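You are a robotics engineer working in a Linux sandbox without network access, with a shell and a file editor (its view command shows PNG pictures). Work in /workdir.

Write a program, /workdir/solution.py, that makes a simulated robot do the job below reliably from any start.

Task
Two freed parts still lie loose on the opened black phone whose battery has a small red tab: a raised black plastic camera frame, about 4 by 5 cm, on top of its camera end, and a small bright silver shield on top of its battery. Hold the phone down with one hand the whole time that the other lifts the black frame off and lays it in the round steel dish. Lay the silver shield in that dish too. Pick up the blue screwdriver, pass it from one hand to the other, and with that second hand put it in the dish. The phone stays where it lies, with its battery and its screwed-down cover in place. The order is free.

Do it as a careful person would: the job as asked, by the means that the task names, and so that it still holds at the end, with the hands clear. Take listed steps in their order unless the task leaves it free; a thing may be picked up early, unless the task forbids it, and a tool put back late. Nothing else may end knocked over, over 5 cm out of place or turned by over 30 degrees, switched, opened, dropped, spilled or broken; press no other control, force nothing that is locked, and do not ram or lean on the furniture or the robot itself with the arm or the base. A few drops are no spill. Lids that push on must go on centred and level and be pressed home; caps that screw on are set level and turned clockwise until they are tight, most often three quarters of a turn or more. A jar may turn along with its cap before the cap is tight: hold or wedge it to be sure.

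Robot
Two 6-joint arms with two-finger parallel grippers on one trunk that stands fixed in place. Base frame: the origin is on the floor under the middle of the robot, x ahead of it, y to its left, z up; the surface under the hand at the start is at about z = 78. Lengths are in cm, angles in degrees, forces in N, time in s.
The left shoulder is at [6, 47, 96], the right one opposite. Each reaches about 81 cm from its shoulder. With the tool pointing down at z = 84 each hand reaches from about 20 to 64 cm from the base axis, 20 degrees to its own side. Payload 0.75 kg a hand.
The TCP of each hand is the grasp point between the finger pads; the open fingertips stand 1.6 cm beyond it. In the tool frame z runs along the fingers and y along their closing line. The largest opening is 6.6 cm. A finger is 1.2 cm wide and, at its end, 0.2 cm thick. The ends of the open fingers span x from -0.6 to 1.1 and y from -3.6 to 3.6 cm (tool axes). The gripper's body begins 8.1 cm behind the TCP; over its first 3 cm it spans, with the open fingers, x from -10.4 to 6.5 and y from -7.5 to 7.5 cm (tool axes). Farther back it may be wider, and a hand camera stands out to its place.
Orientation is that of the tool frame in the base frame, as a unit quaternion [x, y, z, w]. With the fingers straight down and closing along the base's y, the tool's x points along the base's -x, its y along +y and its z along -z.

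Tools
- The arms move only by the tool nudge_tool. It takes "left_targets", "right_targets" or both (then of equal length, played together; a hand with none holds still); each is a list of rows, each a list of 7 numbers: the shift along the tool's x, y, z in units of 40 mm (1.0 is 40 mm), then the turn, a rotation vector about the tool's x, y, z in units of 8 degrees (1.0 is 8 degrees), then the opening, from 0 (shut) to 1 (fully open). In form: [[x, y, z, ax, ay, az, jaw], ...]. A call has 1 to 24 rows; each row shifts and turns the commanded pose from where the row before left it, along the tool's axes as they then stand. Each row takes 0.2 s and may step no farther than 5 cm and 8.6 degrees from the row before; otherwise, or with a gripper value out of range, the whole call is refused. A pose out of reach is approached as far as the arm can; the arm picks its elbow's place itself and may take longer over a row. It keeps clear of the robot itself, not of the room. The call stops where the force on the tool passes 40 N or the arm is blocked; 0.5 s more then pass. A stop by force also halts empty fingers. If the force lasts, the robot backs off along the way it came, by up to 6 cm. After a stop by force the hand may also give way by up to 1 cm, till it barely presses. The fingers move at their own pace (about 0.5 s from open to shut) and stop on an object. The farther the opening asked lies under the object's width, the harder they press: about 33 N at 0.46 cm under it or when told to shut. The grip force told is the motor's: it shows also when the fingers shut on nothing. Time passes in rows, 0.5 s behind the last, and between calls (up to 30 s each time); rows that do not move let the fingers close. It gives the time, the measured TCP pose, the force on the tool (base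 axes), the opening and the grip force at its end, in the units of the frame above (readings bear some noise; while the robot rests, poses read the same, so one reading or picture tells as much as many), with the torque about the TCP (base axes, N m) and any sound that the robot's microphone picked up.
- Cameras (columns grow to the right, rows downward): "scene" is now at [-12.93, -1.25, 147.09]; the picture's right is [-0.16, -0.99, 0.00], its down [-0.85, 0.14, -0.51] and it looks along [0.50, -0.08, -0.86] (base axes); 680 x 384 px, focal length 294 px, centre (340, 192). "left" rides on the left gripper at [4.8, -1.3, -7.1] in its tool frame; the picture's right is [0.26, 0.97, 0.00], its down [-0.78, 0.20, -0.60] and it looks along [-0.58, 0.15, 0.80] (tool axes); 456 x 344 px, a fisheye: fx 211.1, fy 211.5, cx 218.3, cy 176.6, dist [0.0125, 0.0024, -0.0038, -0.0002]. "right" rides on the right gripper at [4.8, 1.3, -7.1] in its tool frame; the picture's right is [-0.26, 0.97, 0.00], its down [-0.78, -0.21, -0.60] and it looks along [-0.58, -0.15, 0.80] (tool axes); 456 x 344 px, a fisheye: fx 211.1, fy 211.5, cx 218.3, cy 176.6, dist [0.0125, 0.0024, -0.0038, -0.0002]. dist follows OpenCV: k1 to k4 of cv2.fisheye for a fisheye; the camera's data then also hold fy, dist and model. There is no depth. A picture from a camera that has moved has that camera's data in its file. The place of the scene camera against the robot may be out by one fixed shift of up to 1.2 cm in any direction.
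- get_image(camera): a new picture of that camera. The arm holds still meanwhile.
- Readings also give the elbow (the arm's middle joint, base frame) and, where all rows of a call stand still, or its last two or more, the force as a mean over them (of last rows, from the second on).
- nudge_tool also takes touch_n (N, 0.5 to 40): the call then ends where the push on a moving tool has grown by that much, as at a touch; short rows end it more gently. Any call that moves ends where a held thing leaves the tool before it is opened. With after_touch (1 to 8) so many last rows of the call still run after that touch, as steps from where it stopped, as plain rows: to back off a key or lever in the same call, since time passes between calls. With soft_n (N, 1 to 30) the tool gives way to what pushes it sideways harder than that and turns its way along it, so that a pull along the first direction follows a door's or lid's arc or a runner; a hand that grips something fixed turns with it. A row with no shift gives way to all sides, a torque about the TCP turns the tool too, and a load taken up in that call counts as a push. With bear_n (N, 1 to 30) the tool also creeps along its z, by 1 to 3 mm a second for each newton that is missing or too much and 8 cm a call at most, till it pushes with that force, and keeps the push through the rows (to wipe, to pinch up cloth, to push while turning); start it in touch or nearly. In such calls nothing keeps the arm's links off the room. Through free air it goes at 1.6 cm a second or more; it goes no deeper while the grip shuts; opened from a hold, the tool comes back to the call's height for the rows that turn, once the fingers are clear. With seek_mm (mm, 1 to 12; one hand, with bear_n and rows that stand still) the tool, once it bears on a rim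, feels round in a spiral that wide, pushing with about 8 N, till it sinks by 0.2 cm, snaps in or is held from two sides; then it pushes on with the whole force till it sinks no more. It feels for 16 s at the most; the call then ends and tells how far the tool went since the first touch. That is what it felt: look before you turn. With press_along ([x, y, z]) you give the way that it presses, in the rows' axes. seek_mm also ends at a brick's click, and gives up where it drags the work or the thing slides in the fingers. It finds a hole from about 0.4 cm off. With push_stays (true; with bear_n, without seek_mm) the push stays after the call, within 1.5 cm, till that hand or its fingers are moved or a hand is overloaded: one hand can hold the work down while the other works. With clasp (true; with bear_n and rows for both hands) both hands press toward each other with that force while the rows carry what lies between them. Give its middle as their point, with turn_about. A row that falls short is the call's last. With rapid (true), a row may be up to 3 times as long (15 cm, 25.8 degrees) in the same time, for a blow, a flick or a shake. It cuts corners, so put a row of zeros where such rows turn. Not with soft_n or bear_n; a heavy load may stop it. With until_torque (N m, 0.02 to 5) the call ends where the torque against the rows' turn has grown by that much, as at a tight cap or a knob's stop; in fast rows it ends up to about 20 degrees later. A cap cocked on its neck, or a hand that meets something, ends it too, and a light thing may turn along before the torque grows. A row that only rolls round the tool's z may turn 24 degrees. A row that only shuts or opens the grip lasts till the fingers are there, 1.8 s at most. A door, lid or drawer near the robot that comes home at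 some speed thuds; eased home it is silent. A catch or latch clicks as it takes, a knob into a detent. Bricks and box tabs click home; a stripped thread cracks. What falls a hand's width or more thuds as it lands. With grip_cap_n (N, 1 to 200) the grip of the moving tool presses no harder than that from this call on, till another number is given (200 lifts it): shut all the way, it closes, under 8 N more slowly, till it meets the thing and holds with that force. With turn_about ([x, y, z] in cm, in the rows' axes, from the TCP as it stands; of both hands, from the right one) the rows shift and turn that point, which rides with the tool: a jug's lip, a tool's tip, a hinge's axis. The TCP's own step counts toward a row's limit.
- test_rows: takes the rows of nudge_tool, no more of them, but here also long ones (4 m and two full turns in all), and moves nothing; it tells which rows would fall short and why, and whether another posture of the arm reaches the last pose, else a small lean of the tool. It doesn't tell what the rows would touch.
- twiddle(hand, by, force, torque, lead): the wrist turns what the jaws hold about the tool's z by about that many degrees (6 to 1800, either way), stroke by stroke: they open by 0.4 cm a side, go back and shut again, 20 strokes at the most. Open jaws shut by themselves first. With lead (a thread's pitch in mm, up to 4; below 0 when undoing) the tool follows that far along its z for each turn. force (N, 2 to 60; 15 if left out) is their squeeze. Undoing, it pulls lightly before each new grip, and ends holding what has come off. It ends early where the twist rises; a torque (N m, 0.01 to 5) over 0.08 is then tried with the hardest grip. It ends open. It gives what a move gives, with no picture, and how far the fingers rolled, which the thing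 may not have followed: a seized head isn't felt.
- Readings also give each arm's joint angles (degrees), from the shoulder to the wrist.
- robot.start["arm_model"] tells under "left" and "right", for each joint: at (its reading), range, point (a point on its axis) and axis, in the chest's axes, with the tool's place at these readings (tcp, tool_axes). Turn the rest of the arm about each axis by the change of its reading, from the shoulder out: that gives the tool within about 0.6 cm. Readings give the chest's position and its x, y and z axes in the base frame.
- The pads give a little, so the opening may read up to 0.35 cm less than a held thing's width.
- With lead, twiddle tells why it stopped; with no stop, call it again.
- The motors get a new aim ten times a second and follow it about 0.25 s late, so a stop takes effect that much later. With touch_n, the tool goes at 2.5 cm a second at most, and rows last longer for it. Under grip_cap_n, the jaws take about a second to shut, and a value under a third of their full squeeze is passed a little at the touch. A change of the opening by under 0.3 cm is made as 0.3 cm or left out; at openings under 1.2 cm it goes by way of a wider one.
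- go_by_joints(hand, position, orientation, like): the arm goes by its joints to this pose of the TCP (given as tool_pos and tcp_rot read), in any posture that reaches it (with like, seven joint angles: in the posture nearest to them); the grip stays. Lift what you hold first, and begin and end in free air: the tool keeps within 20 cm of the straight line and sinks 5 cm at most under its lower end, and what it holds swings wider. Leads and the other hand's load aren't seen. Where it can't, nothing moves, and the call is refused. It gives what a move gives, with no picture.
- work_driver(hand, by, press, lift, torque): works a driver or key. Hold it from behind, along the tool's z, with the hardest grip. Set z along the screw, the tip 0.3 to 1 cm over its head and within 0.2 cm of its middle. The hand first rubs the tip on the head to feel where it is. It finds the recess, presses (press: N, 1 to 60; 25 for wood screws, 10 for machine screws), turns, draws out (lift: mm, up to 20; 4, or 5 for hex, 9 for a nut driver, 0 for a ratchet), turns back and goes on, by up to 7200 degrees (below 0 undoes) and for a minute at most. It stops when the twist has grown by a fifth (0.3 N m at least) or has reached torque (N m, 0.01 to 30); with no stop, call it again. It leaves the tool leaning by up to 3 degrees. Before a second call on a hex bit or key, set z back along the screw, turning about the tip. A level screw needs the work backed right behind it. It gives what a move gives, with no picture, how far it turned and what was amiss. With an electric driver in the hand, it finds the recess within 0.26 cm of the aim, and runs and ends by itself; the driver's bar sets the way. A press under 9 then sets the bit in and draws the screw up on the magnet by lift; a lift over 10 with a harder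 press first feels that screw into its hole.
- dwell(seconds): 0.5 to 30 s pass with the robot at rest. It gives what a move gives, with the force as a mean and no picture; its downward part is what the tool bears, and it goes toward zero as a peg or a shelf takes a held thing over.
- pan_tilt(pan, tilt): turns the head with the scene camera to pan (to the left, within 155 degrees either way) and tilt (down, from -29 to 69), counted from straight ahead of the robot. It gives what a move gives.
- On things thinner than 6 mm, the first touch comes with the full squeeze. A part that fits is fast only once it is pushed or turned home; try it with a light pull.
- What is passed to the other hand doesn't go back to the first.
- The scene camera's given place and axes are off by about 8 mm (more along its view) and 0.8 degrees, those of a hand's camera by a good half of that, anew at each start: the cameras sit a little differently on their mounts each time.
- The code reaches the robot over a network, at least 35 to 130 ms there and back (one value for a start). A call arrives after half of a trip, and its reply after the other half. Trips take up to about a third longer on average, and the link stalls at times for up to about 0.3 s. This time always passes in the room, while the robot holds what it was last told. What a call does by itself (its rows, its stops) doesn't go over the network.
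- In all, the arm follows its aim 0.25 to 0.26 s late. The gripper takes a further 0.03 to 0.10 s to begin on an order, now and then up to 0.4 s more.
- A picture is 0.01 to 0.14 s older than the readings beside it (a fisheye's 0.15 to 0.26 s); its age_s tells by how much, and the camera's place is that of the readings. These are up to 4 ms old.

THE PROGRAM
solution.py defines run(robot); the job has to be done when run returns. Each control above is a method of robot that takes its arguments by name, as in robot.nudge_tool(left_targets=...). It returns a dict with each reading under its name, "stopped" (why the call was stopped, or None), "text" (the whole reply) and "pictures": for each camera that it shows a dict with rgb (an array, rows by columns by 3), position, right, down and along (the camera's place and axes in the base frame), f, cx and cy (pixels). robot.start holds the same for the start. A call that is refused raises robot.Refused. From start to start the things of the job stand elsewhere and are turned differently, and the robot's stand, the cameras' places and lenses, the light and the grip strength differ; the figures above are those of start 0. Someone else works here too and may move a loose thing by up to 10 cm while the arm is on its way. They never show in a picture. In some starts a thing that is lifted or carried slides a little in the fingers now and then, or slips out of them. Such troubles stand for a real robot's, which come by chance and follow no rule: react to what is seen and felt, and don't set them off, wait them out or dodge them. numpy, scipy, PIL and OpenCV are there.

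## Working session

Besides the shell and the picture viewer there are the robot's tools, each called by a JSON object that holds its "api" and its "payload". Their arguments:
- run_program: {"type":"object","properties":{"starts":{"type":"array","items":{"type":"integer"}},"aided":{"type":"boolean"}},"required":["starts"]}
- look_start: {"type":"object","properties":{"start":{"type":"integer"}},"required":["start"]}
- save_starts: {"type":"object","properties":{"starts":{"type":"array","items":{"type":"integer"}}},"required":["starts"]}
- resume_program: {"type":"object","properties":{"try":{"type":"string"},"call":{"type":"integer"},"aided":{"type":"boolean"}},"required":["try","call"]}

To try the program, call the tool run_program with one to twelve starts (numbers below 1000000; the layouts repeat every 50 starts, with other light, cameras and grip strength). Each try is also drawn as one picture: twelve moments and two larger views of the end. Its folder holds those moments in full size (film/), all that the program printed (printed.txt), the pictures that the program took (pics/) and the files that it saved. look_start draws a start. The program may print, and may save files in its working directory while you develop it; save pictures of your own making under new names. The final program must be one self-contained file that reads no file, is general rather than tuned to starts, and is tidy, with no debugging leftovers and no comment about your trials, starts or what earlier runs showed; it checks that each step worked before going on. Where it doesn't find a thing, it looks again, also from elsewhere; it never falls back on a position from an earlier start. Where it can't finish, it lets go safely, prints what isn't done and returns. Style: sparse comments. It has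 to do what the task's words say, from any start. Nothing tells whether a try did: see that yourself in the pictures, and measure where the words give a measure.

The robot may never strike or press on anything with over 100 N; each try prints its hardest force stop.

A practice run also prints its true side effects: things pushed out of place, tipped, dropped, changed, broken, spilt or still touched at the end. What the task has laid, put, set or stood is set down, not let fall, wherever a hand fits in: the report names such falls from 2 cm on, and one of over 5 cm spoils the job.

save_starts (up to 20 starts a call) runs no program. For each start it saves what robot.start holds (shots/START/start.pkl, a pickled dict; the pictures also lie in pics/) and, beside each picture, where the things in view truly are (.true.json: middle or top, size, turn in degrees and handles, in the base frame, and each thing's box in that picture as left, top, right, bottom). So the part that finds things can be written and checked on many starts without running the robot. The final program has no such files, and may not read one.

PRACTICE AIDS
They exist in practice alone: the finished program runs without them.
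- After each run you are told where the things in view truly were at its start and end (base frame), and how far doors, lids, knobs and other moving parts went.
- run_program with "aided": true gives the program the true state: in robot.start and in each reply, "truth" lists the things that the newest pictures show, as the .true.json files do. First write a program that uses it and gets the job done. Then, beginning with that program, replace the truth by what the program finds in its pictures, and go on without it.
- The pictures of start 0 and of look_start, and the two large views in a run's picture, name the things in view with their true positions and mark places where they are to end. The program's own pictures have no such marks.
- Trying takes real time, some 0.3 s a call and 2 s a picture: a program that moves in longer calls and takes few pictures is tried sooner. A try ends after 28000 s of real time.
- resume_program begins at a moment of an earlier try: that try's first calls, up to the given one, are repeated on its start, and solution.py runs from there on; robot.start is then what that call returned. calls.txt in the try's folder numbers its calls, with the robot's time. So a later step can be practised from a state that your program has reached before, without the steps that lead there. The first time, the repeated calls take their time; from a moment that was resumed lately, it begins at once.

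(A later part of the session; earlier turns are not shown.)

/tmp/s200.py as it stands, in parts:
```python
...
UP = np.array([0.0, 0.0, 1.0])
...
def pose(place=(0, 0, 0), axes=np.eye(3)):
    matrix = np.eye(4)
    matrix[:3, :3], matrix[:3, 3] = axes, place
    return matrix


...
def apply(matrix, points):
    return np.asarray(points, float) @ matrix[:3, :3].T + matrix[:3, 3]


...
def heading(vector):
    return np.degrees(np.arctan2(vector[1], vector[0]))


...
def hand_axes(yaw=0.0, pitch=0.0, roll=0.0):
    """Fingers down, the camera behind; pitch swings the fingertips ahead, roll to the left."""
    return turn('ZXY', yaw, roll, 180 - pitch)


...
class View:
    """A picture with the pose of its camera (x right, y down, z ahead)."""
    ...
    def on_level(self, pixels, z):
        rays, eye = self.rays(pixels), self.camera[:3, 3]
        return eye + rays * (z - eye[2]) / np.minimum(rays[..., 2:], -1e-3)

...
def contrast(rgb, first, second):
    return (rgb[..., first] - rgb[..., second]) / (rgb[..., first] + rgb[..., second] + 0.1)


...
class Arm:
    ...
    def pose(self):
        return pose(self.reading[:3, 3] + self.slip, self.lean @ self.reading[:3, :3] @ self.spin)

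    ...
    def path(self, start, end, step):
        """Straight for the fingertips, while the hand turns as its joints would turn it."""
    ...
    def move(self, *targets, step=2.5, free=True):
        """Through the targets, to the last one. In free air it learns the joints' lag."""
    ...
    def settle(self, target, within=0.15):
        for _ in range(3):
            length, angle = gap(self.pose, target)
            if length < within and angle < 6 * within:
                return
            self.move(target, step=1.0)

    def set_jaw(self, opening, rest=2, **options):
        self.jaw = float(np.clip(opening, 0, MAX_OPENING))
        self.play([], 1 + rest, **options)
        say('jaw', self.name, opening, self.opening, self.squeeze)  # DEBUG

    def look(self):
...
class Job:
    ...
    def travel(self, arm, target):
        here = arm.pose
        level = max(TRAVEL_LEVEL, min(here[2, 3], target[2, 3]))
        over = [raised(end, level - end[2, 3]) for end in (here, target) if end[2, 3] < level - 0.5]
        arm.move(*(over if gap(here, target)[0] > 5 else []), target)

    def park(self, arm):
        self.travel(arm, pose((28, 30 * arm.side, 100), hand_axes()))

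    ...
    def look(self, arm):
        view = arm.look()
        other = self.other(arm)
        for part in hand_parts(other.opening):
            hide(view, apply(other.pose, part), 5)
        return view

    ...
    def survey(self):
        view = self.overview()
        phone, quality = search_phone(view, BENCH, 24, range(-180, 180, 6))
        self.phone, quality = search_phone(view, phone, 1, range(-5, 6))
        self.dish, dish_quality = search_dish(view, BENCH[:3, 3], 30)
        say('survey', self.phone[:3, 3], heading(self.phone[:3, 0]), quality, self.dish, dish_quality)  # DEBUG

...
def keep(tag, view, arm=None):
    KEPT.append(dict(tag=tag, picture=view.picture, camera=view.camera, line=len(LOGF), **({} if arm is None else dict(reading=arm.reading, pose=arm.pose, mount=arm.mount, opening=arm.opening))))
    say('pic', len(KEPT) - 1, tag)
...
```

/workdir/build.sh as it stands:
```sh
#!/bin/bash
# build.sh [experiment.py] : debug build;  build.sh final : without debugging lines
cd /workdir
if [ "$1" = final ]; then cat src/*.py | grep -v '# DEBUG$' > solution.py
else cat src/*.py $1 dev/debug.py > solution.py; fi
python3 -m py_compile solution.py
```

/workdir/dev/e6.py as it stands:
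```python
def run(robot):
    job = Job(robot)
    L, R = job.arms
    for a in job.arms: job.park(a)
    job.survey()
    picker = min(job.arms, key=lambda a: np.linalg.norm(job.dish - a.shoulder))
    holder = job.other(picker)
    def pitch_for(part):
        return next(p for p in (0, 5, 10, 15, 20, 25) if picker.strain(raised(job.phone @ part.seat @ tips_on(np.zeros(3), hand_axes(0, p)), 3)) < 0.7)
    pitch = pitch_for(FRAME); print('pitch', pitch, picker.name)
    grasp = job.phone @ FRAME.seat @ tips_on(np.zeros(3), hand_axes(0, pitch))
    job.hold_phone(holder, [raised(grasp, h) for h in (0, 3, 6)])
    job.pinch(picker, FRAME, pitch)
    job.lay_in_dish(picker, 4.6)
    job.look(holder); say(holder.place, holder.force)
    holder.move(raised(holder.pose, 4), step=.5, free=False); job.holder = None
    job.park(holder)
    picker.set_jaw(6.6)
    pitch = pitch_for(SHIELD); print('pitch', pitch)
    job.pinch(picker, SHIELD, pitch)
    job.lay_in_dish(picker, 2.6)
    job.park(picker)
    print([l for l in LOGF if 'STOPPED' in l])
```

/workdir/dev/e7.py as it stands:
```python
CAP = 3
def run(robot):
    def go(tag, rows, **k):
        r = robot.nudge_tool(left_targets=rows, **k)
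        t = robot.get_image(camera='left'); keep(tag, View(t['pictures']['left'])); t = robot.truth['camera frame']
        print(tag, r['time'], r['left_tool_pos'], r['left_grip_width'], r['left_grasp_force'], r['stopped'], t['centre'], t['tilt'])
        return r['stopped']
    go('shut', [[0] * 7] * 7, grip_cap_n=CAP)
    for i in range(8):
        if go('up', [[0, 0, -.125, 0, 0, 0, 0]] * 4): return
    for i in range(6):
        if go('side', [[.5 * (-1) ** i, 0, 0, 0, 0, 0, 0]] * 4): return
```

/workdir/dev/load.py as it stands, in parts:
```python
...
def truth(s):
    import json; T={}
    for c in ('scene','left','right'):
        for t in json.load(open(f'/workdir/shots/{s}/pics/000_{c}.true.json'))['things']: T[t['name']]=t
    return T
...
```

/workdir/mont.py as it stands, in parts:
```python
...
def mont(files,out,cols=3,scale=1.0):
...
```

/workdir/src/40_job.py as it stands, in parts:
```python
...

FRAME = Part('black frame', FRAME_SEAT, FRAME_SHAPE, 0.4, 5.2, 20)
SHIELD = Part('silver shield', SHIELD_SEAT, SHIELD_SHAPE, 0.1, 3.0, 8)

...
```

{"api": "resume_program", "payload": {"try": "011_start9", "call": 27, "aided": true}}

```text
start 9: the program ran to its end; ended at 51 s after 12 calls; force stops 0; side effects: phone is still touched; camera frame was let fall 5 cm into its place; picture: runs/015_start9/film.png
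truly, at the start (base frame, cm): opened phone middle [36.0, 5.0, 78.4], turned -90.0 degrees; camera frame middle [40.9, 4.5, 78.9], turned -90.0 degrees; steel parts dish middle [55.9, 2.1, 80.1], turned -39.0 degrees; shield can middle [34.5, 5.0, 78.8], turned -90.0 degrees; blue screwdriver middle [34.7, -10.1, 78.5], turned -94.0 degrees; phone battery middle [35.1, 5.0, 78.5], turned -90.0 degrees; board cover middle [41.1, 5.0, 78.6], turned -90.0 degrees; small plastic cup middle [70.5, -16.0, 80.0], turned -90.0 degrees
truly, at the end (base frame, cm): opened phone middle [36.3, 4.9, 78.4], turned -93.0 degrees; camera frame middle [40.9, 4.5, 78.9], turned -107.0 degrees; steel parts dish middle [55.9, 2.1, 80.1], turned -39.0 degrees; shield can middle [34.8, 5.0, 78.8], turned -93.0 degrees; blue screwdriver middle [34.7, -10.1, 78.5], turned -94.0 degrees; phone battery middle [35.4, 4.9, 78.5], turned -93.0 degrees; board cover middle [41.4, 4.6, 78.6], turned -93.0 degrees; phone power button middle [37.3, 1.1, 78.4], slid to -0.0 (shut 0.0, open 0.1); customer's board middle [75.0, 1.0, 78.1], turned -90.0 degrees; small plastic cup middle [70.5, -16.0, 80.0], turned -90.0 degrees; customer's battery middle [75.0, -8.5, 78.2], turned -84.0 degrees; bench charger middle [77.1, 15.0, 79.8], turned -90.0 degrees
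truly, parts that move: phone power button slides from 0 (shut) to 1 (open) mm: -0 at the start, -0 to -0 on the way, -0 at the end; charger switch turns from -9 (shut) to 9 (open) degrees: -9 at the start, -9 to -9 on the way, -9 at the end
shut 43.3 [42.13, 5.15, 80.18] 3.89 32.9 None [41.1, 4.7, 78.9] 0
up 45.0 [41.7, 5.48, 80.45] 3.89 32.4 None [40.7, 5.0, 79.2] 1
up 46.5 [41.57, 5.56, 81.25] 3.89 33.2 None [40.5, 5.1, 80.1] 3
up 48.1 [41.56, 5.31, 83.26] 3.89 32.7 None [40.5, 4.9, 82.0] 3
up 49.6 [41.58, 5.24, 85.23] 3.13 0.0 None [40.7, 4.6, 80.0] 12
up 50.8 [41.51, 5.2, 85.37] 0.0 25.7 stopped in row 1 (left hand): the held thing left the tool; the commanded pose is now the measured one [40.9, 4.5, 78.9] 0
```

```bash
cd /workdir && sed -i 's/^CAP = .*/CAP = 3/' dev/e7.py && ./build.sh dev/e7.py
```

```text
(no output)
```

{"api": "resume_program", "payload": {"try": "011_start9", "call": 27, "aided": true}}

```text
start 9: the program ran to its end; ended at 66 s after 30 calls; force stops 0; side effects: phone is still touched; camera bezel is still touched; camera bezel does not stay where it was left; picture: runs/016_start9/film.png
truly, at the start (base frame, cm): opened phone middle [36.0, 5.0, 78.4], turned -90.0 degrees; camera frame middle [40.9, 4.5, 78.9], turned -90.0 degrees; steel parts dish middle [55.9, 2.1, 80.1], turned -39.0 degrees; shield can middle [34.5, 5.0, 78.8], turned -90.0 degrees; blue screwdriver middle [34.7, -10.1, 78.5], turned -94.0 degrees; phone battery middle [35.1, 5.0, 78.5], turned -90.0 degrees; board cover middle [41.1, 5.0, 78.6], turned -90.0 degrees; small plastic cup middle [70.5, -16.0, 80.0], turned -90.0 degrees
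truly, at the end (base frame, cm): opened phone middle [36.3, 5.0, 78.4], turned -93.0 degrees; camera frame middle [40.6, 3.2, 95.3], turned -92.0 degrees; steel parts dish middle [55.9, 2.1, 80.1], turned -39.0 degrees; shield can middle [34.8, 5.0, 78.8], turned -93.0 degrees; blue screwdriver middle [34.7, -10.1, 78.5], turned -94.0 degrees; phone battery middle [35.4, 5.0, 78.5], turned -93.0 degrees; board cover middle [41.4, 4.7, 78.6], turned -93.0 degrees; usb plug middle [71.1, 15.0, 79.1], turned -90.0 degrees; charger switch middle [74.8, 15.0, 82.0], turned to -9.0 degrees (shut -9.0, open 9.0); customer's board middle [75.0, 1.0, 78.1], turned -90.0 degrees; small plastic cup middle [70.5, -16.0, 80.0], turned -90.0 degrees; customer's battery middle [75.0, -8.5, 78.2], turned -84.0 degrees; bench charger middle [77.1, 15.0, 79.8], turned -90.0 degrees
truly, parts that move: phone power button slides from 0 (shut) to 1 (open) mm: -0 at the start, -0 to -0 on the way, -0 at the end; charger switch turns from -9 (shut) to 9 (open) degrees: -9 at the start, -9 to -9 on the way, -9 at the end
shut 44.1 [42.12, 5.22, 80.17] 3.97 2.9 None [41.1, 4.7, 78.9] 0
up 45.7 [41.66, 5.47, 80.41] 3.97 3.5 None [40.6, 5.0, 79.2] 1
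up 47.2 [41.51, 5.51, 81.31] 3.97 2.9 None [40.4, 5.0, 80.1] 2
up 48.8 [41.53, 5.31, 83.37] 3.97 3.0 None [40.4, 4.8, 82.1] 2
up 50.5 [41.52, 5.21, 85.19] 3.97 3.3 None [40.4, 4.8, 83.9] 2
up 52.1 [41.48, 4.91, 87.17] 3.97 3.1 None [40.3, 4.5, 86.0] 2
up 53.6 [41.56, 4.68, 89.16] 3.97 3.5 None [40.4, 4.3, 87.9] 2
up 55.2 [41.64, 4.44, 91.41] 3.97 3.2 None [40.5, 4.1, 90.1] 2
up 56.7 [41.77, 4.14, 94.09] 3.97 3.3 None [40.5, 3.9, 92.7] 1
side 58.3 [34.01, 5.58, 93.78] 3.97 2.8 None [32.2, 5.9, 91.5] 4
side 59.9 [41.27, 4.06, 95.3] 3.97 3.5 None [40.6, 3.1, 95.3] 14
side 61.4 [33.9, 5.67, 93.86] 3.97 3.0 None [32.2, 5.7, 91.8] 11
side 63.0 [41.35, 4.03, 95.32] 3.97 3.1 None [40.7, 3.0, 95.4] 17
side 64.5 [33.89, 5.7, 93.89] 3.97 3.3 None [32.2, 5.7, 91.9] 13
side 66.1 [41.3, 4.12, 95.3] 3.97 3.7 None [40.6, 3.2, 95.3] 16
```

```bash
cd /workdir && sed -i 's/0.4, 5.2, 20)/0.4, 5.2, 4)/; s/0.1, 3.0, 8)/0.1, 3.0, 2.5)/' src/40_job.py && sed -i 's/, 3)) < 0.7)/, 3)) < 0.85)/' dev/e6.py && ./build.sh dev/e6.py
```

```text
(no output)
```

{"api": "run_program", "payload": {"starts": [0,3,5,9,8]}}

```text
start 0: the program ran to its end; ended at 131 s after 94 calls; force stops 0; side effects: none; picture: runs/017_start0/film.png
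truly, at the start (base frame, cm): opened phone middle [36.0, 10.0, 78.4], turned -90.0 degrees; camera frame middle [40.9, 9.5, 78.9], turned -90.0 degrees; steel parts dish middle [53.9, 0.9, 80.1], turned -1.0 degrees; shield can middle [34.5, 10.0, 78.8], turned -90.0 degrees; blue screwdriver middle [36.1, -3.0, 78.5], turned 166.0 degrees; phone battery middle [35.1, 10.0, 78.5], turned -90.0 degrees; board cover middle [41.1, 10.0, 78.6], turned -90.0 degrees
truly, at the end (base frame, cm): opened phone middle [36.1, 9.6, 78.4], turned -92.0 degrees; camera frame middle [52.9, 2.0, 78.6], turned -134.0 degrees; steel parts dish middle [53.9, 0.9, 80.1], turned -1.0 degrees; shield can middle [44.3, 3.0, 78.1], turned -2.0 degrees; blue screwdriver middle [36.1, -3.0, 78.5], turned 166.0 degrees; phone battery middle [35.2, 9.6, 78.5], turned -92.0 degrees; board cover middle [41.2, 9.4, 78.6], turned -92.0 degrees
truly, parts that move: phone power button slides from 0 (shut) to 1 (open) mm: -0 at the start, -0 to -0 on the way, -0 at the end; charger switch turns from -9 (shut) to 9 (open) degrees: -9 at the start, -9 to -9 on the way, -9 at the end; heater knob turns from 0 (shut) to 120 (open) degrees: 0 at the start, 0 to 0 on the way, 0 at the end
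pitch 0 left
pitch 0
[' 75 STOPPED left stopped in row 11 (left hand): the held thing left the tool; the commanded pose is now the measured one']

start 3: the program ran to its end; ended at 134 s after 94 calls; force stops 0; side effects: none; picture: runs/017_start3/film.png
truly, at the start (base frame, cm): opened phone middle [36.0, 10.0, 78.4], turned -90.0 degrees; camera frame middle [40.9, 9.5, 78.9], turned -90.0 degrees; steel parts dish middle [60.4, 5.6, 80.1], turned -67.0 degrees; shield can middle [34.5, 10.0, 78.8], turned -90.0 degrees; blue screwdriver middle [29.8, -6.5, 78.5], turned -84.0 degrees; phone battery middle [35.1, 10.0, 78.5], turned -90.0 degrees; board cover middle [41.1, 10.0, 78.6], turned -90.0 degrees
truly, at the end (base frame, cm): opened phone middle [36.3, 9.4, 78.4], turned -93.0 degrees; camera frame middle [59.5, 6.3, 78.6], turned -130.0 degrees; steel parts dish middle [60.4, 5.6, 80.1], turned -67.0 degrees; shield can middle [61.0, 4.9, 78.9], turned -131.0 degrees; blue screwdriver middle [29.8, -6.5, 78.5], turned -84.0 degrees; phone battery middle [35.4, 9.4, 78.5], turned -93.0 degrees; board cover middle [41.4, 9.1, 78.6], turned -93.0 degrees
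truly, parts that move: phone power button slides from 0 (shut) to 1 (open) mm: -0 at the start, -0 to -0 on the way, -0 at the end; charger switch turns from -9 (shut) to 9 (open) degrees: -9 at the start, -9 to -9 on the way, -9 at the end; heater knob turns from 0 (shut) to 120 (open) degrees: 0 at the start, 0 to 0 on the way, 0 at the end
pitch 0 left
pitch 0
[]

start 5: the program crashed; ended at 50 s after 34 calls; force stops 0; side effects: phone is still touched; camera bezel was dropped, not set down; camera frame was let fall 7 cm into its place; picture: runs/017_start5/film.png
truly, at the start (base frame, cm): opened phone middle [36.0, 5.0, 78.4], turned -90.0 degrees; camera frame middle [40.9, 4.5, 78.9], turned -90.0 degrees; steel parts dish middle [57.2, 5.4, 80.1], turned -105.0 degrees; shield can middle [34.5, 5.0, 78.8], turned -90.0 degrees; blue screwdriver middle [44.7, -8.2, 78.5], turned 11.0 degrees; phone battery middle [35.1, 5.0, 78.5], turned -90.0 degrees; board cover middle [41.1, 5.0, 78.6], turned -90.0 degrees; small plastic cup middle [70.5, -16.0, 80.0], turned -90.0 degrees
truly, at the end (base frame, cm): opened phone middle [36.3, 5.1, 78.4], turned -93.0 degrees; camera frame middle [44.1, 6.5, 78.8], turned -98.0 degrees; steel parts dish middle [57.2, 5.4, 80.1], turned -105.0 degrees; shield can middle [34.8, 5.1, 78.8], turned -93.0 degrees; blue screwdriver middle [44.7, -8.2, 78.5], turned 11.0 degrees; phone battery middle [35.4, 5.1, 78.5], turned -93.0 degrees; phone power button middle [37.3, 1.3, 78.4], slid to -0.0 (shut 0.0, open 0.1); phone screw middle [39.7, 1.8, 78.6], turned -93.0 degrees; board cover middle [41.4, 4.8, 78.6], turned -93.0 degrees; phone screw middle [40.0, 8.0, 78.6], turned -93.0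 degrees; charger switch middle [74.8, 15.0, 82.0], turned to -9.0 degrees (shut -9.0, open 9.0); customer's board middle [75.0, 1.0, 78.1], turned -90.0 degrees; bench charger middle [77.1, 15.0, 79.8], turned -90.0 degrees; customer's battery middle [75.0, -8.5, 78.2], turned -84.0 degrees; small plastic cup middle [70.5, -16.0, 80.0], turned -90.0 degrees; tape scrap middle [72.6, 38.2, 78.1], turned -175.0 degrees
truly, parts that move: charger switch turns from -9 (shut) to 9 (open) degrees: -9 at the start, -9 to -9 on the way, -9 at the end; phone power button slides from 0 (shut) to 1 (open) mm: -0 at the start, -0 to -0 on the way, -0 at the end
pitch 0 left
Traceback (most recent call last):
  File "solution.py", line 829, in run
    _run(SPY)
    ~~~~^^^^^
  File "solution.py", line 790, in run
    job.lay_in_dish(picker, 4.6)
    ~~~~~~~~~~~~~~~^^^^^^^^^^^^^
  File "solution.py", line 758, in lay_in_dish
    self.fix_on_dish(arm)
    ~~~~~~~~~~~~~~~~^^^^^
  File "solution.py", line 681, in fix_on_dish
    raise Trouble('the dish is not in view')
<run_path>.Trouble: the dish is not in view

start 9: the program crashed; ended at 106 s after 74 calls; force stops 0; side effects: none; picture: runs/017_start9/film.png
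truly, at the start (base frame, cm): opened phone middle [36.0, 5.0, 78.4], turned -90.0 degrees; camera frame middle [40.9, 4.5, 78.9], turned -90.0 degrees; steel parts dish middle [55.9, 2.1, 80.1], turned -39.0 degrees; shield can middle [34.5, 5.0, 78.8], turned -90.0 degrees; blue screwdriver middle [34.7, -10.1, 78.5], turned -94.0 degrees; phone battery middle [35.1, 5.0, 78.5], turned -90.0 degrees; board cover middle [41.1, 5.0, 78.6], turned -90.0 degrees; small plastic cup middle [70.5, -16.0, 80.0], turned -90.0 degrees
truly, at the end (base frame, cm): opened phone middle [36.3, 4.3, 78.4], turned -92.0 degrees; camera frame middle [54.9, 3.0, 78.6], turned -134.0 degrees; steel parts dish middle [55.9, 2.1, 80.1], turned -39.0 degrees; shield can middle [34.1, 4.4, 78.8], turned -77.0 degrees; blue screwdriver middle [34.7, -10.1, 78.5], turned -94.0 degrees; phone battery middle [35.4, 4.3, 78.5], turned -92.0 degrees; board cover middle [41.4, 4.1, 78.6], turned -92.0 degrees; usb plug middle [71.1, 15.0, 79.1], turned -90.0 degrees; customer's board middle [75.0, 1.0, 78.1], turned -90.0 degrees; charger switch middle [74.8, 15.0, 82.0], turned to -9.0 degrees (shut -9.0, open 9.0); small plastic cup middle [70.5, -16.0, 80.0], turned -90.0 degrees; customer's battery middle [75.0, -8.5, 78.2], turned -84.0 degrees; bench charger middle [77.1, 15.0, 79.8], turned -90.0 degrees
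truly, parts that move: phone power button slides from 0 (shut) to 1 (open) mm: -0 at the start, -0 to -0 on the way, -0 at the end; charger switch turns from -9 (shut) to 9 (open) degrees: -9 at the start, -9 to -9 on the way, -9 at the end; heater knob turns from 0 (shut) to 120 (open) degrees: 0 at the start, 0 to 0 on the way, 0 at the end
pitch 0 left
pitch 0
Traceback (most recent call last):
  File "solution.py", line 829, in run
    _run(SPY)
    ~~~~^^^^^
  File "solution.py", line 797, in run
    job.lay_in_dish(picker, 2.6)
    ~~~~~~~~~~~~~~~^^^^^^^^^^^^^
  File "solution.py", line 758, in lay_in_dish
    self.fix_on_dish(arm)
    ~~~~~~~~~~~~~~~~^^^^^
  File "solution.py", line 681, in fix_on_dish
    raise Trouble('the dish is not in view')
<run_path>.Trouble: the dish is not in view

start 8: the program ran to its end; ended at 124 s after 92 calls; force stops 0; side effects: none; picture: runs/017_start8/film.png
truly, at the start (base frame, cm): opened phone middle [36.0, 10.0, 78.4], turned -90.0 degrees; camera frame middle [40.9, 9.5, 78.9], turned -90.0 degrees; steel parts dish middle [57.4, 8.7, 80.1], turned -92.0 degrees; shield can middle [34.5, 10.0, 78.8], turned -90.0 degrees; blue screwdriver middle [43.5, -12.4, 78.5], turned -55.0 degrees; phone battery middle [35.1, 10.0, 78.5], turned -90.0 degrees; board cover middle [41.1, 10.0, 78.6], turned -90.0 degrees; small plastic cup middle [70.5, -11.0, 80.0], turned -90.0 degrees
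truly, at the end (base frame, cm): opened phone middle [36.2, 9.3, 78.4], turned -92.0 degrees; camera frame middle [56.7, 10.4, 78.6], turned -117.0 degrees; steel parts dish middle [57.4, 8.7, 80.1], turned -92.0 degrees; shield can middle [56.1, 5.6, 78.5], turned -139.0 degrees; blue screwdriver middle [43.5, -12.4, 78.5], turned -55.0 degrees; phone battery middle [35.3, 9.3, 78.5], turned -92.0 degrees; board cover middle [41.3, 9.2, 78.6], turned -92.0 degrees
truly, parts that move: phone power button slides from 0 (shut) to 1 (open) mm: -0 at the start, -0 to -0 on the way, -0 at the end; charger switch turns from -9 (shut) to 9 (open) degrees: -9 at the start, -9 to -9 on the way, -9 at the end; heater knob turns from 0 (shut) to 120 (open) degrees: 0 at the start, 0 to 0 on the way, 0 at the end
pitch 0 left
pitch 0
[]
```

```bash
cd /workdir && cat > dev/c6.py <<'E'
import sys,pickle,cv2,numpy as np
sys.path.append('/workdir'); from mont import mont
ims=[]
for run,lo,hi in (('017_start0',3.7,4.1),('017_start9',3.7,4.1),('017_start3',3.7,4.1),('017_start3',1.6,1.9),('017_start8',1.6,1.9)):
    K=[k for k in pickle.load(open(f'/workdir/runs/{run}/kept.pkl','rb')) if lo<k.get('opening',0)<hi]
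    for k in K[:4]:
        im=k['picture']['rgb'][50:200,140:300,::-1].astype(np.float32)/255
        im=cv2.resize((im**.6*255).astype(np.uint8),None,fx=2.2,fy=2.2,interpolation=cv2.INTER_CUBIC)
        for y in range(0,330,55): cv2.line(im,(0,y),(400,y),(0,255,0),1)
        ims.append(im)
mont(ims,'/workdir/v/a.png',4,1)
E
rm -f v/a.png; python3 dev/c6.py
```

```text
(no output)
```

View /workdir/v/a.png

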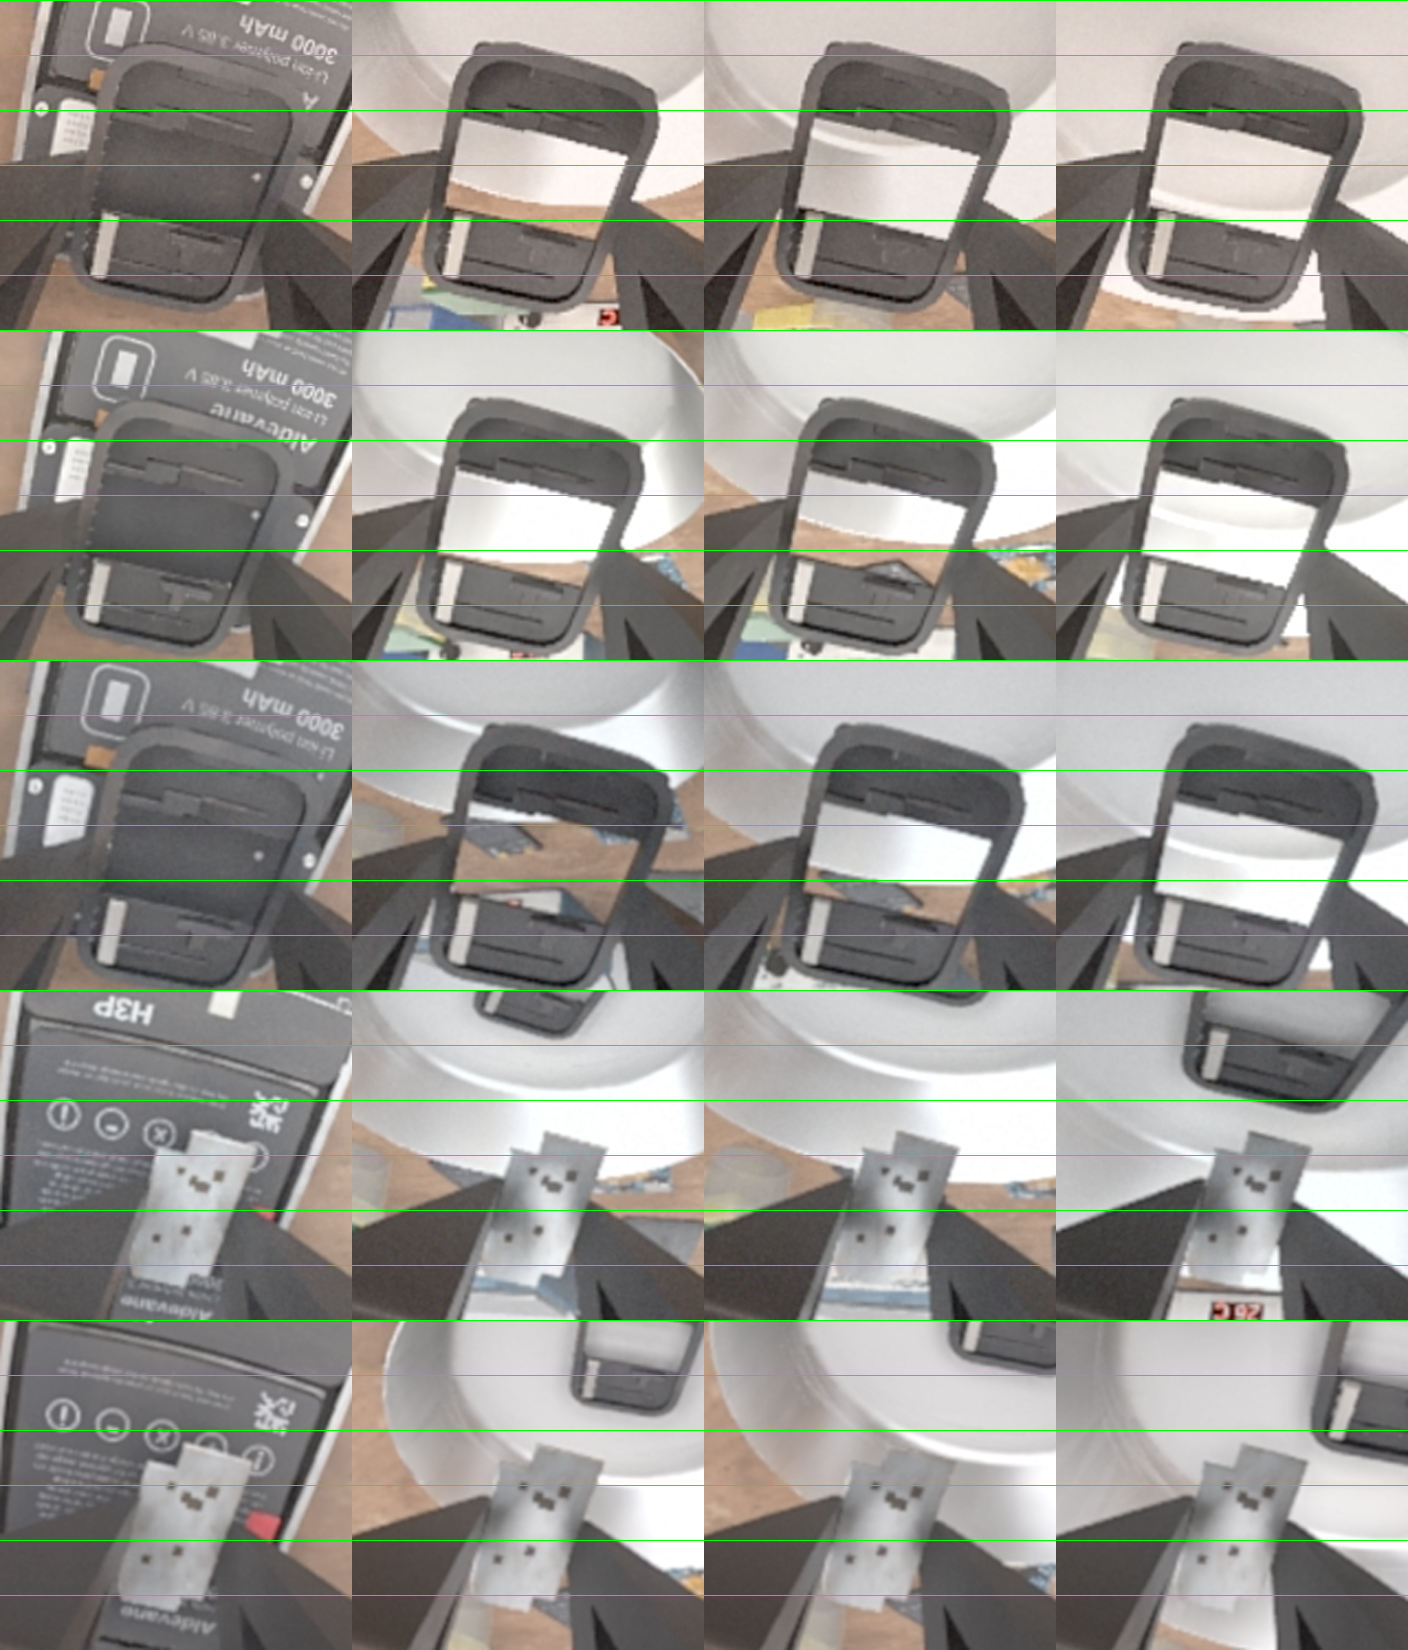

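```bash
cd /workdir && cat > dev/e8.py <<'E'
def run(robot):
    job = Job(robot)
    L, R = job.arms
    for a in job.arms: job.park(a)
    job.survey()
    t = robot.truth['blue screwdriver']
    yaw = (t['yaw'] - 90 + 90) % 180 - 90
    c = np.array(t['centre'])
    job.travel(R, pose(c + UP * 5, hand_axes(yaw)))
    for h in (5, 2):
        R.move(pose(c + UP * h, hand_axes(yaw)))
        v = job.look(R)
        m = (contrast(v.rgb, 2, 1) > 0.1) & (v.free > 0)
        P = v.on_level(np.argwhere(m)[:, ::-1], 78.5); P = P[np.linalg.norm(P - c, axis=1) < 7]
        c = P.mean(0); d = np.linalg.svd(P - c, full_matrices=False)[2][0]
        yaw += (heading(d) - yaw + 90) % 180 - 90
        R.jaw = 3
    R.settle(pose(c + UP * 1.5, hand_axes(yaw))); job.look(R)
    R.move(pose(c - UP * 0.9, hand_axes(yaw)), step=.3, free=False); job.look(R)
    R.set_jaw(0, rest=6, grip_cap_n=20); job.look(R)
    def rel():
        v = job.look(R); m = (contrast(v.rgb, 2, 1) > 0.15) & (v.free > 0); m[230:] = 0
        t = robot.truth['blue screwdriver']
        print(SPY.n, R.place, R.opening, np.argwhere(m).mean(0), m.sum(), apply(np.linalg.inv(R.pose), t['centre']), t['tilt'])
    R.move(pose(c + UP * 2, hand_axes(yaw)), step=.5); rel()
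    R.move(pose(c + UP * 8, hand_axes(yaw))); rel()
    for p in ((30, -15), (42, -12), (30, -2), (42, -20), (30, -15), (42, -12), (30, -2)):
        ok = R.move(pose((*p, 86.5), hand_axes(yaw))); rel()
        if not ok: break
E
./build.sh dev/e8.py
```

```text
(no output)
```

{"api": "run_program", "payload": {"starts": [0,5,9,7], "aided": true}}

```text
start 0: the program ran to its end; ended at 59 s after 49 calls; force stops 0; side effects: screwdriver is still touched; picture: runs/018_start0/film.png
truly, at the start (base frame, cm): opened phone middle [36.0, 10.0, 78.4], turned -90.0 degrees; camera frame middle [40.9, 9.5, 78.9], turned -90.0 degrees; steel parts dish middle [53.9, 0.9, 80.1], turned -1.0 degrees; shield can middle [34.5, 10.0, 78.8], turned -90.0 degrees; blue screwdriver middle [36.1, -3.0, 78.5], turned 166.0 degrees; phone battery middle [35.1, 10.0, 78.5], turned -90.0 degrees; board cover middle [41.1, 10.0, 78.6], turned -90.0 degrees
truly, at the end (base frame, cm): opened phone middle [36.0, 10.0, 78.4], turned -90.0 degrees; camera frame middle [40.9, 9.5, 78.9], turned -90.0 degrees; steel parts dish middle [53.9, 0.9, 80.1], turned -1.0 degrees; shield can middle [34.5, 10.0, 78.8], turned -90.0 degrees; blue screwdriver middle [30.7, -0.6, 87.4], turned 166.0 degrees; phone battery middle [35.1, 10.0, 78.5], turned -90.0 degrees; board cover middle [41.1, 10.0, 78.6], turned -90.0 degrees; small plastic cup middle [70.5, -11.0, 80.0], turned -90.0 degrees
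truly, parts that move: phone power button slides from 0 (shut) to 1 (open) mm: -0 at the start, -0 to -0 on the way, -0 at the end; heater knob turns from 0 (shut) to 120 (open) degrees: 0 at the start, 0 to 0 on the way, 0 at the end
25 [35.24 -4.96 79.28] 0.88 [112.82 184.7 ] 1496 [-1.72 -0.22 -0.66] 3
28 [35.3  -4.69 86.37] 0.88 [112.6  184.67] 1478 [-1.68 -0.27 -0.63] 2
31 [ 30.12 -14.95  86.77] 0.88 [ 97.23 171.99] 1667 [-1.64 -0.27 -0.62] 2
34 [ 41.9  -11.95  86.84] 0.88 [112.56 184.82] 1453 [-1.72 -0.17 -0.65] 1
37 [30.29 -2.01 86.41] 0.88 [113.03 184.86] 1453 [-1.6  -0.3  -0.69] 2
40 [ 41.92 -19.92  86.38] 0.88 [ 63.04 171.06] 2900 [-1.69 -0.15 -0.51] 2
43 [ 29.94 -14.86  86.72] 0.88 [ 96.91 172.78] 1750 [-1.54 -0.26 -0.57] 2
46 [ 41.94 -12.11  86.26] 0.88 [110.81 184.51] 1525 [-1.57 -0.15 -0.54] 2
49 [30.1  -1.99 86.69] 0.88 [112.06 184.75] 1481 [-1.48 -0.32 -0.71] 2

start 5: the program ran to its end; ended at 59 s after 49 calls; force stops 0; side effects: screwdriver is still touched; picture: runs/018_start5/film.png
truly, at the start (base frame, cm): opened phone middle [36.0, 5.0, 78.4], turned -90.0 degrees; camera frame middle [40.9, 4.5, 78.9], turned -90.0 degrees; steel parts dish middle [57.2, 5.4, 80.1], turned -105.0 degrees; shield can middle [34.5, 5.0, 78.8], turned -90.0 degrees; blue screwdriver middle [44.7, -8.2, 78.5], turned 11.0 degrees; phone battery middle [35.1, 5.0, 78.5], turned -90.0 degrees; board cover middle [41.1, 5.0, 78.6], turned -90.0 degrees; small plastic cup middle [70.5, -16.0, 80.0], turned -90.0 degrees
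truly, at the end (base frame, cm): opened phone middle [36.0, 5.0, 78.4], turned -90.0 degrees; camera frame middle [40.9, 4.5, 78.9], turned -90.0 degrees; steel parts dish middle [57.2, 5.4, 80.1], turned -105.0 degrees; shield can middle [34.5, 5.0, 78.8], turned -90.0 degrees; blue screwdriver middle [30.5, -4.1, 86.8], turned 11.0 degrees; phone battery middle [35.1, 5.0, 78.5], turned -90.0 degrees; board cover middle [41.1, 5.0, 78.6], turned -90.0 degrees; phone screw middle [39.6, 8.1, 78.6], turned -90.0 degrees; phone screw middle [41.2, 8.1, 78.6], turned -90.0 degrees; small plastic cup middle [70.5, -16.0, 80.0], turned -90.0 degrees
truly, parts that move: heater knob turns from 0 (shut) to 120 (open) degrees: 0 at the start, 0 to 0 on the way, 0 at the end; phone power button slides from 0 (shut) to 1 (open) mm: -0 at the start, -0 to -0 on the way, -0 at the end
25 [43.83 -6.37 78.76] 0.88 [114.86 208.14] 1076 [-2.28 -0.06 -0.41] 1
28 [44.14 -6.07 86.48] 0.88 [113.65 207.72] 1118 [-2.16 -0.12 -0.32] 1
31 [ 30.24 -14.65  87.05] 0.88 [113.7  207.72] 1114 [-2.17 -0.12 -0.37] 2
34 [ 41.86 -11.96  86.87] 0.88 [113.7  207.67] 1125 [-2.16 -0.16 -0.34] 2
37 [30.04 -1.97 86.53] 0.88 [113.22 207.76] 1075 [-2.16 -0.13 -0.27] 1
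40 [ 42.02 -19.88  86.41] 0.88 [117.61 216.09] 1178 [-2.15 -0.09 -0.4 ] 2
43 [ 30.05 -15.09  86.78] 0.88 [113.73 207.71] 1111 [-2.13 -0.13 -0.33] 1
46 [ 41.99 -12.1   86.37] 0.88 [113.81 207.67] 1117 [-2.14 -0.07 -0.32] 1
49 [30.11 -1.96 86.57] 0.88 [113.37 207.79] 1070 [-2.18 -0.1  -0.22] 1

start 9: the program ran to its end; ended at 60 s after 49 calls; force stops 0; side effects: screwdriver is still touched; picture: runs/018_start9/film.png
truly, at the start (base frame, cm): opened phone middle [36.0, 5.0, 78.4], turned -90.0 degrees; camera frame middle [40.9, 4.5, 78.9], turned -90.0 degrees; steel parts dish middle [55.9, 2.1, 80.1], turned -39.0 degrees; shield can middle [34.5, 5.0, 78.8], turned -90.0 degrees; blue screwdriver middle [34.7, -10.1, 78.5], turned -94.0 degrees; phone battery middle [35.1, 5.0, 78.5], turned -90.0 degrees; board cover middle [41.1, 5.0, 78.6], turned -90.0 degrees; small plastic cup middle [70.5, -16.0, 80.0], turned -90.0 degrees
truly, at the end (base frame, cm): opened phone middle [36.0, 5.0, 78.4], turned -90.0 degrees; camera frame middle [40.9, 4.5, 78.9], turned -90.0 degrees; steel parts dish middle [55.9, 2.1, 80.1], turned -39.0 degrees; shield can middle [34.5, 5.0, 78.8], turned -90.0 degrees; blue screwdriver middle [30.0, -2.4, 86.8], turned -94.0 degrees; phone battery middle [35.1, 5.0, 78.5], turned -90.0 degrees; board cover middle [41.1, 5.0, 78.6], turned -90.0 degrees; small plastic cup middle [70.5, -16.0, 80.0], turned -90.0 degrees
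truly, parts that move: phone power button slides from 0 (shut) to 1 (open) mm: -0 at the start, -0 to -0 on the way, -0 at the end; heater knob turns from 0 (shut) to 120 (open) degrees: 0 at the start, 0 to 0 on the way, 0 at the end; charger switch turns from -9 (shut) to 9 (open) degrees: -9 at the start, -9 to -9 on the way, -9 at the end
25 [34.82 -9.81 79.62] 0.84 [141.22 218.53] 1841 [ 0.2  -0.41 -0.26] 4
28 [35.27 -9.72 86.3 ] 0.84 [141.08 218.54] 1830 [ 0.24 -0.49 -0.3 ] 3
31 [ 29.94 -15.05  86.57] 0.84 [141.11 218.56] 1841 [ 0.1  -0.56 -0.23] 3
34 [ 42.15 -11.8   86.84] 0.84 [141.24 218.61] 1846 [ 0.32 -0.42 -0.37] 3
37 [30.07 -2.06 86.63] 0.84 [141.48 218.66] 1841 [ 0.13 -0.45 -0.27] 3
40 [ 41.9  -19.91  86.13] 0.84 [141.3 218.7] 1853 [ 0.38 -0.41 -0.36] 4
43 [ 30.04 -15.04  86.79] 0.84 [141.34 218.68] 1849 [ 0.21 -0.47 -0.31] 3
46 [ 42.02 -11.83  86.52] 0.84 [142.18 219.  ] 1776 [ 0.19 -0.38 -0.28] 3
49 [29.92 -1.92 86.54] 0.84 [143.13 219.34] 1640 [-0.11 -0.47 -0.16] 3

start 7: the program ran to its end; ended at 60 s after 49 calls; force stops 0; side effects: screwdriver is still touched; picture: runs/018_start7/film.png
truly, at the start (base frame, cm): opened phone middle [36.0, 10.0, 78.4], turned -90.0 degrees; camera frame middle [40.9, 9.5, 78.9], turned -90.0 degrees; steel parts dish middle [54.5, -0.5, 80.1], turned 165.0 degrees; shield can middle [34.5, 10.0, 78.8], turned -90.0 degrees; blue screwdriver middle [36.3, -1.3, 78.5], turned -39.0 degrees; phone battery middle [35.1, 10.0, 78.5], turned -90.0 degrees; board cover middle [41.1, 10.0, 78.6], turned -90.0 degrees; small plastic cup middle [70.5, -11.0, 80.0], turned -90.0 degrees
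truly, at the end (base frame, cm): opened phone middle [36.0, 10.0, 78.4], turned -90.0 degrees; camera frame middle [40.9, 9.5, 78.9], turned -90.0 degrees; steel parts dish middle [54.5, -0.5, 80.1], turned 165.0 degrees; shield can middle [34.5, 10.0, 78.8], turned -90.0 degrees; blue screwdriver middle [29.0, -3.4, 87.3], turned -39.0 degrees; phone battery middle [35.1, 10.0, 78.5], turned -90.0 degrees; board cover middle [41.1, 10.0, 78.6], turned -90.0 degrees; small plastic cup middle [70.5, -11.0, 80.0], turned -90.0 degrees
truly, parts that move: charger switch turns from -9 (shut) to 9 (open) degrees: -9 at the start, -9 to -9 on the way, -9 at the end; heater knob turns from 0 (shut) to 120 (open) degrees: 0 at the start, 0 to 0 on the way, 0 at the end
25 [37.07 -0.47 78.63] 0.88 [114.54 211.78] 1961 [ 1.61 -0.08 -0.72] 2
28 [37.32 -0.06 86.26] 0.88 [113.26 211.48] 1884 [ 1.63 -0.05 -0.74] 2
31 [ 30.12 -15.    87.06] 0.88 [ 86.29 169.98] 2822 [ 1.69  0.14 -0.68] 3
34 [ 41.69 -11.83  86.51] 0.88 [112.89 211.24] 1872 [ 1.61  0.06 -0.59] 3
37 [30.01 -2.06 86.37] 0.88 [113.23 211.24] 1906 [ 1.68  0.01 -0.72] 2
40 [ 41.77 -19.93  86.63] 0.88 [ 57.28 159.59] 4782 [ 1.51  0.09 -0.58] 3
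43 [ 30.06 -14.95  86.64] 0.88 [ 89.26 173.55] 2658 [ 1.63  0.12 -0.67] 2
46 [ 41.81 -11.85  86.4 ] 0.88 [111.85 210.89] 1847 [ 1.61  0.08 -0.6 ] 3
49 [29.99 -1.99 86.6 ] 0.88 [113.16 211.15] 1913 [ 1.73 -0.03 -0.69] 2
```

```bash
cd /workdir && cat > dev/e7.py <<'E'
def run(robot):
    def go(tag, rows, **k):
        r = robot.nudge_tool(left_targets=rows, **k)
        t = robot.get_image(camera='left'); keep(tag, View(t['pictures']['left'])); t = robot.truth['camera frame']
        print(tag, r['time'], r['left_tool_pos'], r['left_grip_width'], r['left_grasp_force'], r['stopped'], t['centre'], t['tilt'])
        return r['stopped']
    for i in range(10):
        if go('side', [[0, .4 * (-1) ** i, 0, 0, 0, 0, 0]] * 5): return
    for i in range(20):
        if go('up', [[0, 0, -.125, 0, 0, 0, 0]]): return
E
./build.sh dev/e7.py
```

```text
(no output)
```

{"api": "resume_program", "payload": {"try": "011_start9", "call": 29, "aided": true}}

```text
start 9: the program ran to its end; ended at 83 s after 60 calls; force stops 0; side effects: phone is still touched; camera bezel is still touched; picture: runs/019_start9/film.png
truly, at the start (base frame, cm): opened phone middle [36.0, 5.0, 78.4], turned -90.0 degrees; camera frame middle [40.9, 4.5, 78.9], turned -90.0 degrees; steel parts dish middle [55.9, 2.1, 80.1], turned -39.0 degrees; shield can middle [34.5, 5.0, 78.8], turned -90.0 degrees; blue screwdriver middle [34.7, -10.1, 78.5], turned -94.0 degrees; phone battery middle [35.1, 5.0, 78.5], turned -90.0 degrees; board cover middle [41.1, 5.0, 78.6], turned -90.0 degrees; small plastic cup middle [70.5, -16.0, 80.0], turned -90.0 degrees
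truly, at the end (base frame, cm): opened phone middle [36.4, 4.9, 78.4], turned -93.0 degrees; camera frame middle [40.6, 4.0, 89.9], turned -92.0 degrees; steel parts dish middle [55.9, 2.1, 80.1], turned -39.0 degrees; shield can middle [34.9, 5.0, 78.8], turned -93.0 degrees; blue screwdriver middle [34.7, -10.1, 78.5], turned -94.0 degrees; phone battery middle [35.5, 5.0, 78.5], turned -93.0 degrees; board cover middle [41.5, 4.7, 78.6], turned -93.0 degrees; usb plug middle [71.1, 15.0, 79.1], turned -90.0 degrees; customer's board middle [75.0, 1.0, 78.1], turned -90.0 degrees; charger switch middle [74.8, 15.0, 82.0], turned to -9.0 degrees (shut -9.0, open 9.0); small plastic cup middle [70.5, -16.0, 80.0], turned -90.0 degrees; customer's battery middle [75.0, -8.5, 78.2], turned -84.0 degrees; bench charger middle [77.1, 15.0, 79.8], turned -90.0 degrees
truly, parts that move: phone power button slides from 0 (shut) to 1 (open) mm: -0 at the start, -0 to -0 on the way, -0 at the end; charger switch turns from -9 (shut) to 9 (open) degrees: -9 at the start, -9 to -9 on the way, -9 at the end
side 47.4 [43.14, 12.52, 82.32] 3.92 18.7 None [42.2, 12.1, 81.1] 0
side 49.1 [42.14, 4.94, 83.49] 3.92 19.0 None [41.2, 4.4, 82.3] 1
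side 50.9 [43.08, 12.62, 82.34] 3.92 18.5 None [42.2, 12.2, 81.1] 0
side 52.6 [42.15, 4.97, 83.34] 3.92 18.5 None [41.2, 4.5, 82.1] 1
side 54.4 [43.12, 12.52, 82.37] 3.92 18.3 None [42.2, 12.1, 81.1] 0
side 56.2 [42.14, 5.01, 83.28] 3.92 18.1 None [41.2, 4.5, 82.1] 1
side 57.9 [43.0, 12.5, 82.36] 3.92 18.5 None [42.1, 12.1, 81.1] 0
side 59.7 [42.06, 4.9, 83.34] 3.92 18.2 None [41.1, 4.4, 82.1] 1
side 61.5 [43.05, 12.57, 82.28] 3.92 18.3 None [42.2, 12.1, 81.1] 0
side 63.2 [42.14, 4.99, 83.47] 3.92 19.1 None [41.2, 4.5, 82.2] 1
up 64.2 [42.11, 4.84, 83.77] 3.92 18.8 None [41.1, 4.4, 82.5] 1
up 65.2 [42.04, 4.89, 83.88] 3.92 18.4 None [41.0, 4.4, 82.6] 1
up 66.1 [42.01, 4.92, 84.09] 3.92 18.8 None [41.0, 4.4, 82.9] 1
up 67.1 [41.95, 4.96, 84.26] 3.92 19.1 None [41.0, 4.5, 83.1] 0
up 68.1 [41.94, 4.89, 84.61] 3.92 19.2 None [40.9, 4.4, 83.4] 0
up 69.0 [41.85, 5.0, 84.72] 3.92 18.0 None [40.8, 4.5, 83.5] 0
up 70.0 [41.84, 4.91, 85.07] 3.92 18.5 None [40.8, 4.5, 83.9] 0
up 71.0 [41.79, 4.94, 85.36] 3.92 18.6 None [40.7, 4.5, 84.2] 1
up 71.9 [41.73, 4.92, 85.64] 3.92 18.2 None [40.7, 4.4, 84.5] 1
up 72.9 [41.72, 4.92, 86.06] 3.92 19.2 None [40.7, 4.5, 84.9] 1
up 73.9 [41.77, 4.86, 86.57] 3.92 18.9 None [40.7, 4.4, 85.4] 1
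up 74.8 [41.76, 4.85, 87.04] 3.92 18.6 None [40.7, 4.4, 85.8] 1
up 75.8 [41.77, 4.81, 87.57] 3.92 18.7 None [40.7, 4.4, 86.3] 1
up 76.8 [41.8, 4.73, 87.99] 3.92 18.6 None [40.7, 4.3, 86.8] 1
up 77.7 [41.77, 4.67, 88.47] 3.92 18.4 None [40.7, 4.2, 87.3] 1
up 78.7 [41.76, 4.66, 89.0] 3.92 18.8 None [40.7, 4.2, 87.8] 1
up 79.6 [41.75, 4.65, 89.54] 3.92 19.0 None [40.7, 4.2, 88.3] 1
up 80.6 [41.77, 4.59, 90.04] 3.92 18.8 None [40.7, 4.2, 88.8] 1
up 81.6 [41.68, 4.52, 90.52] 3.92 18.4 None [40.6, 4.1, 89.3] 1
up 82.6 [41.72, 4.45, 91.03] 3.92 18.7 None [40.6, 4.0, 89.9] 1
```

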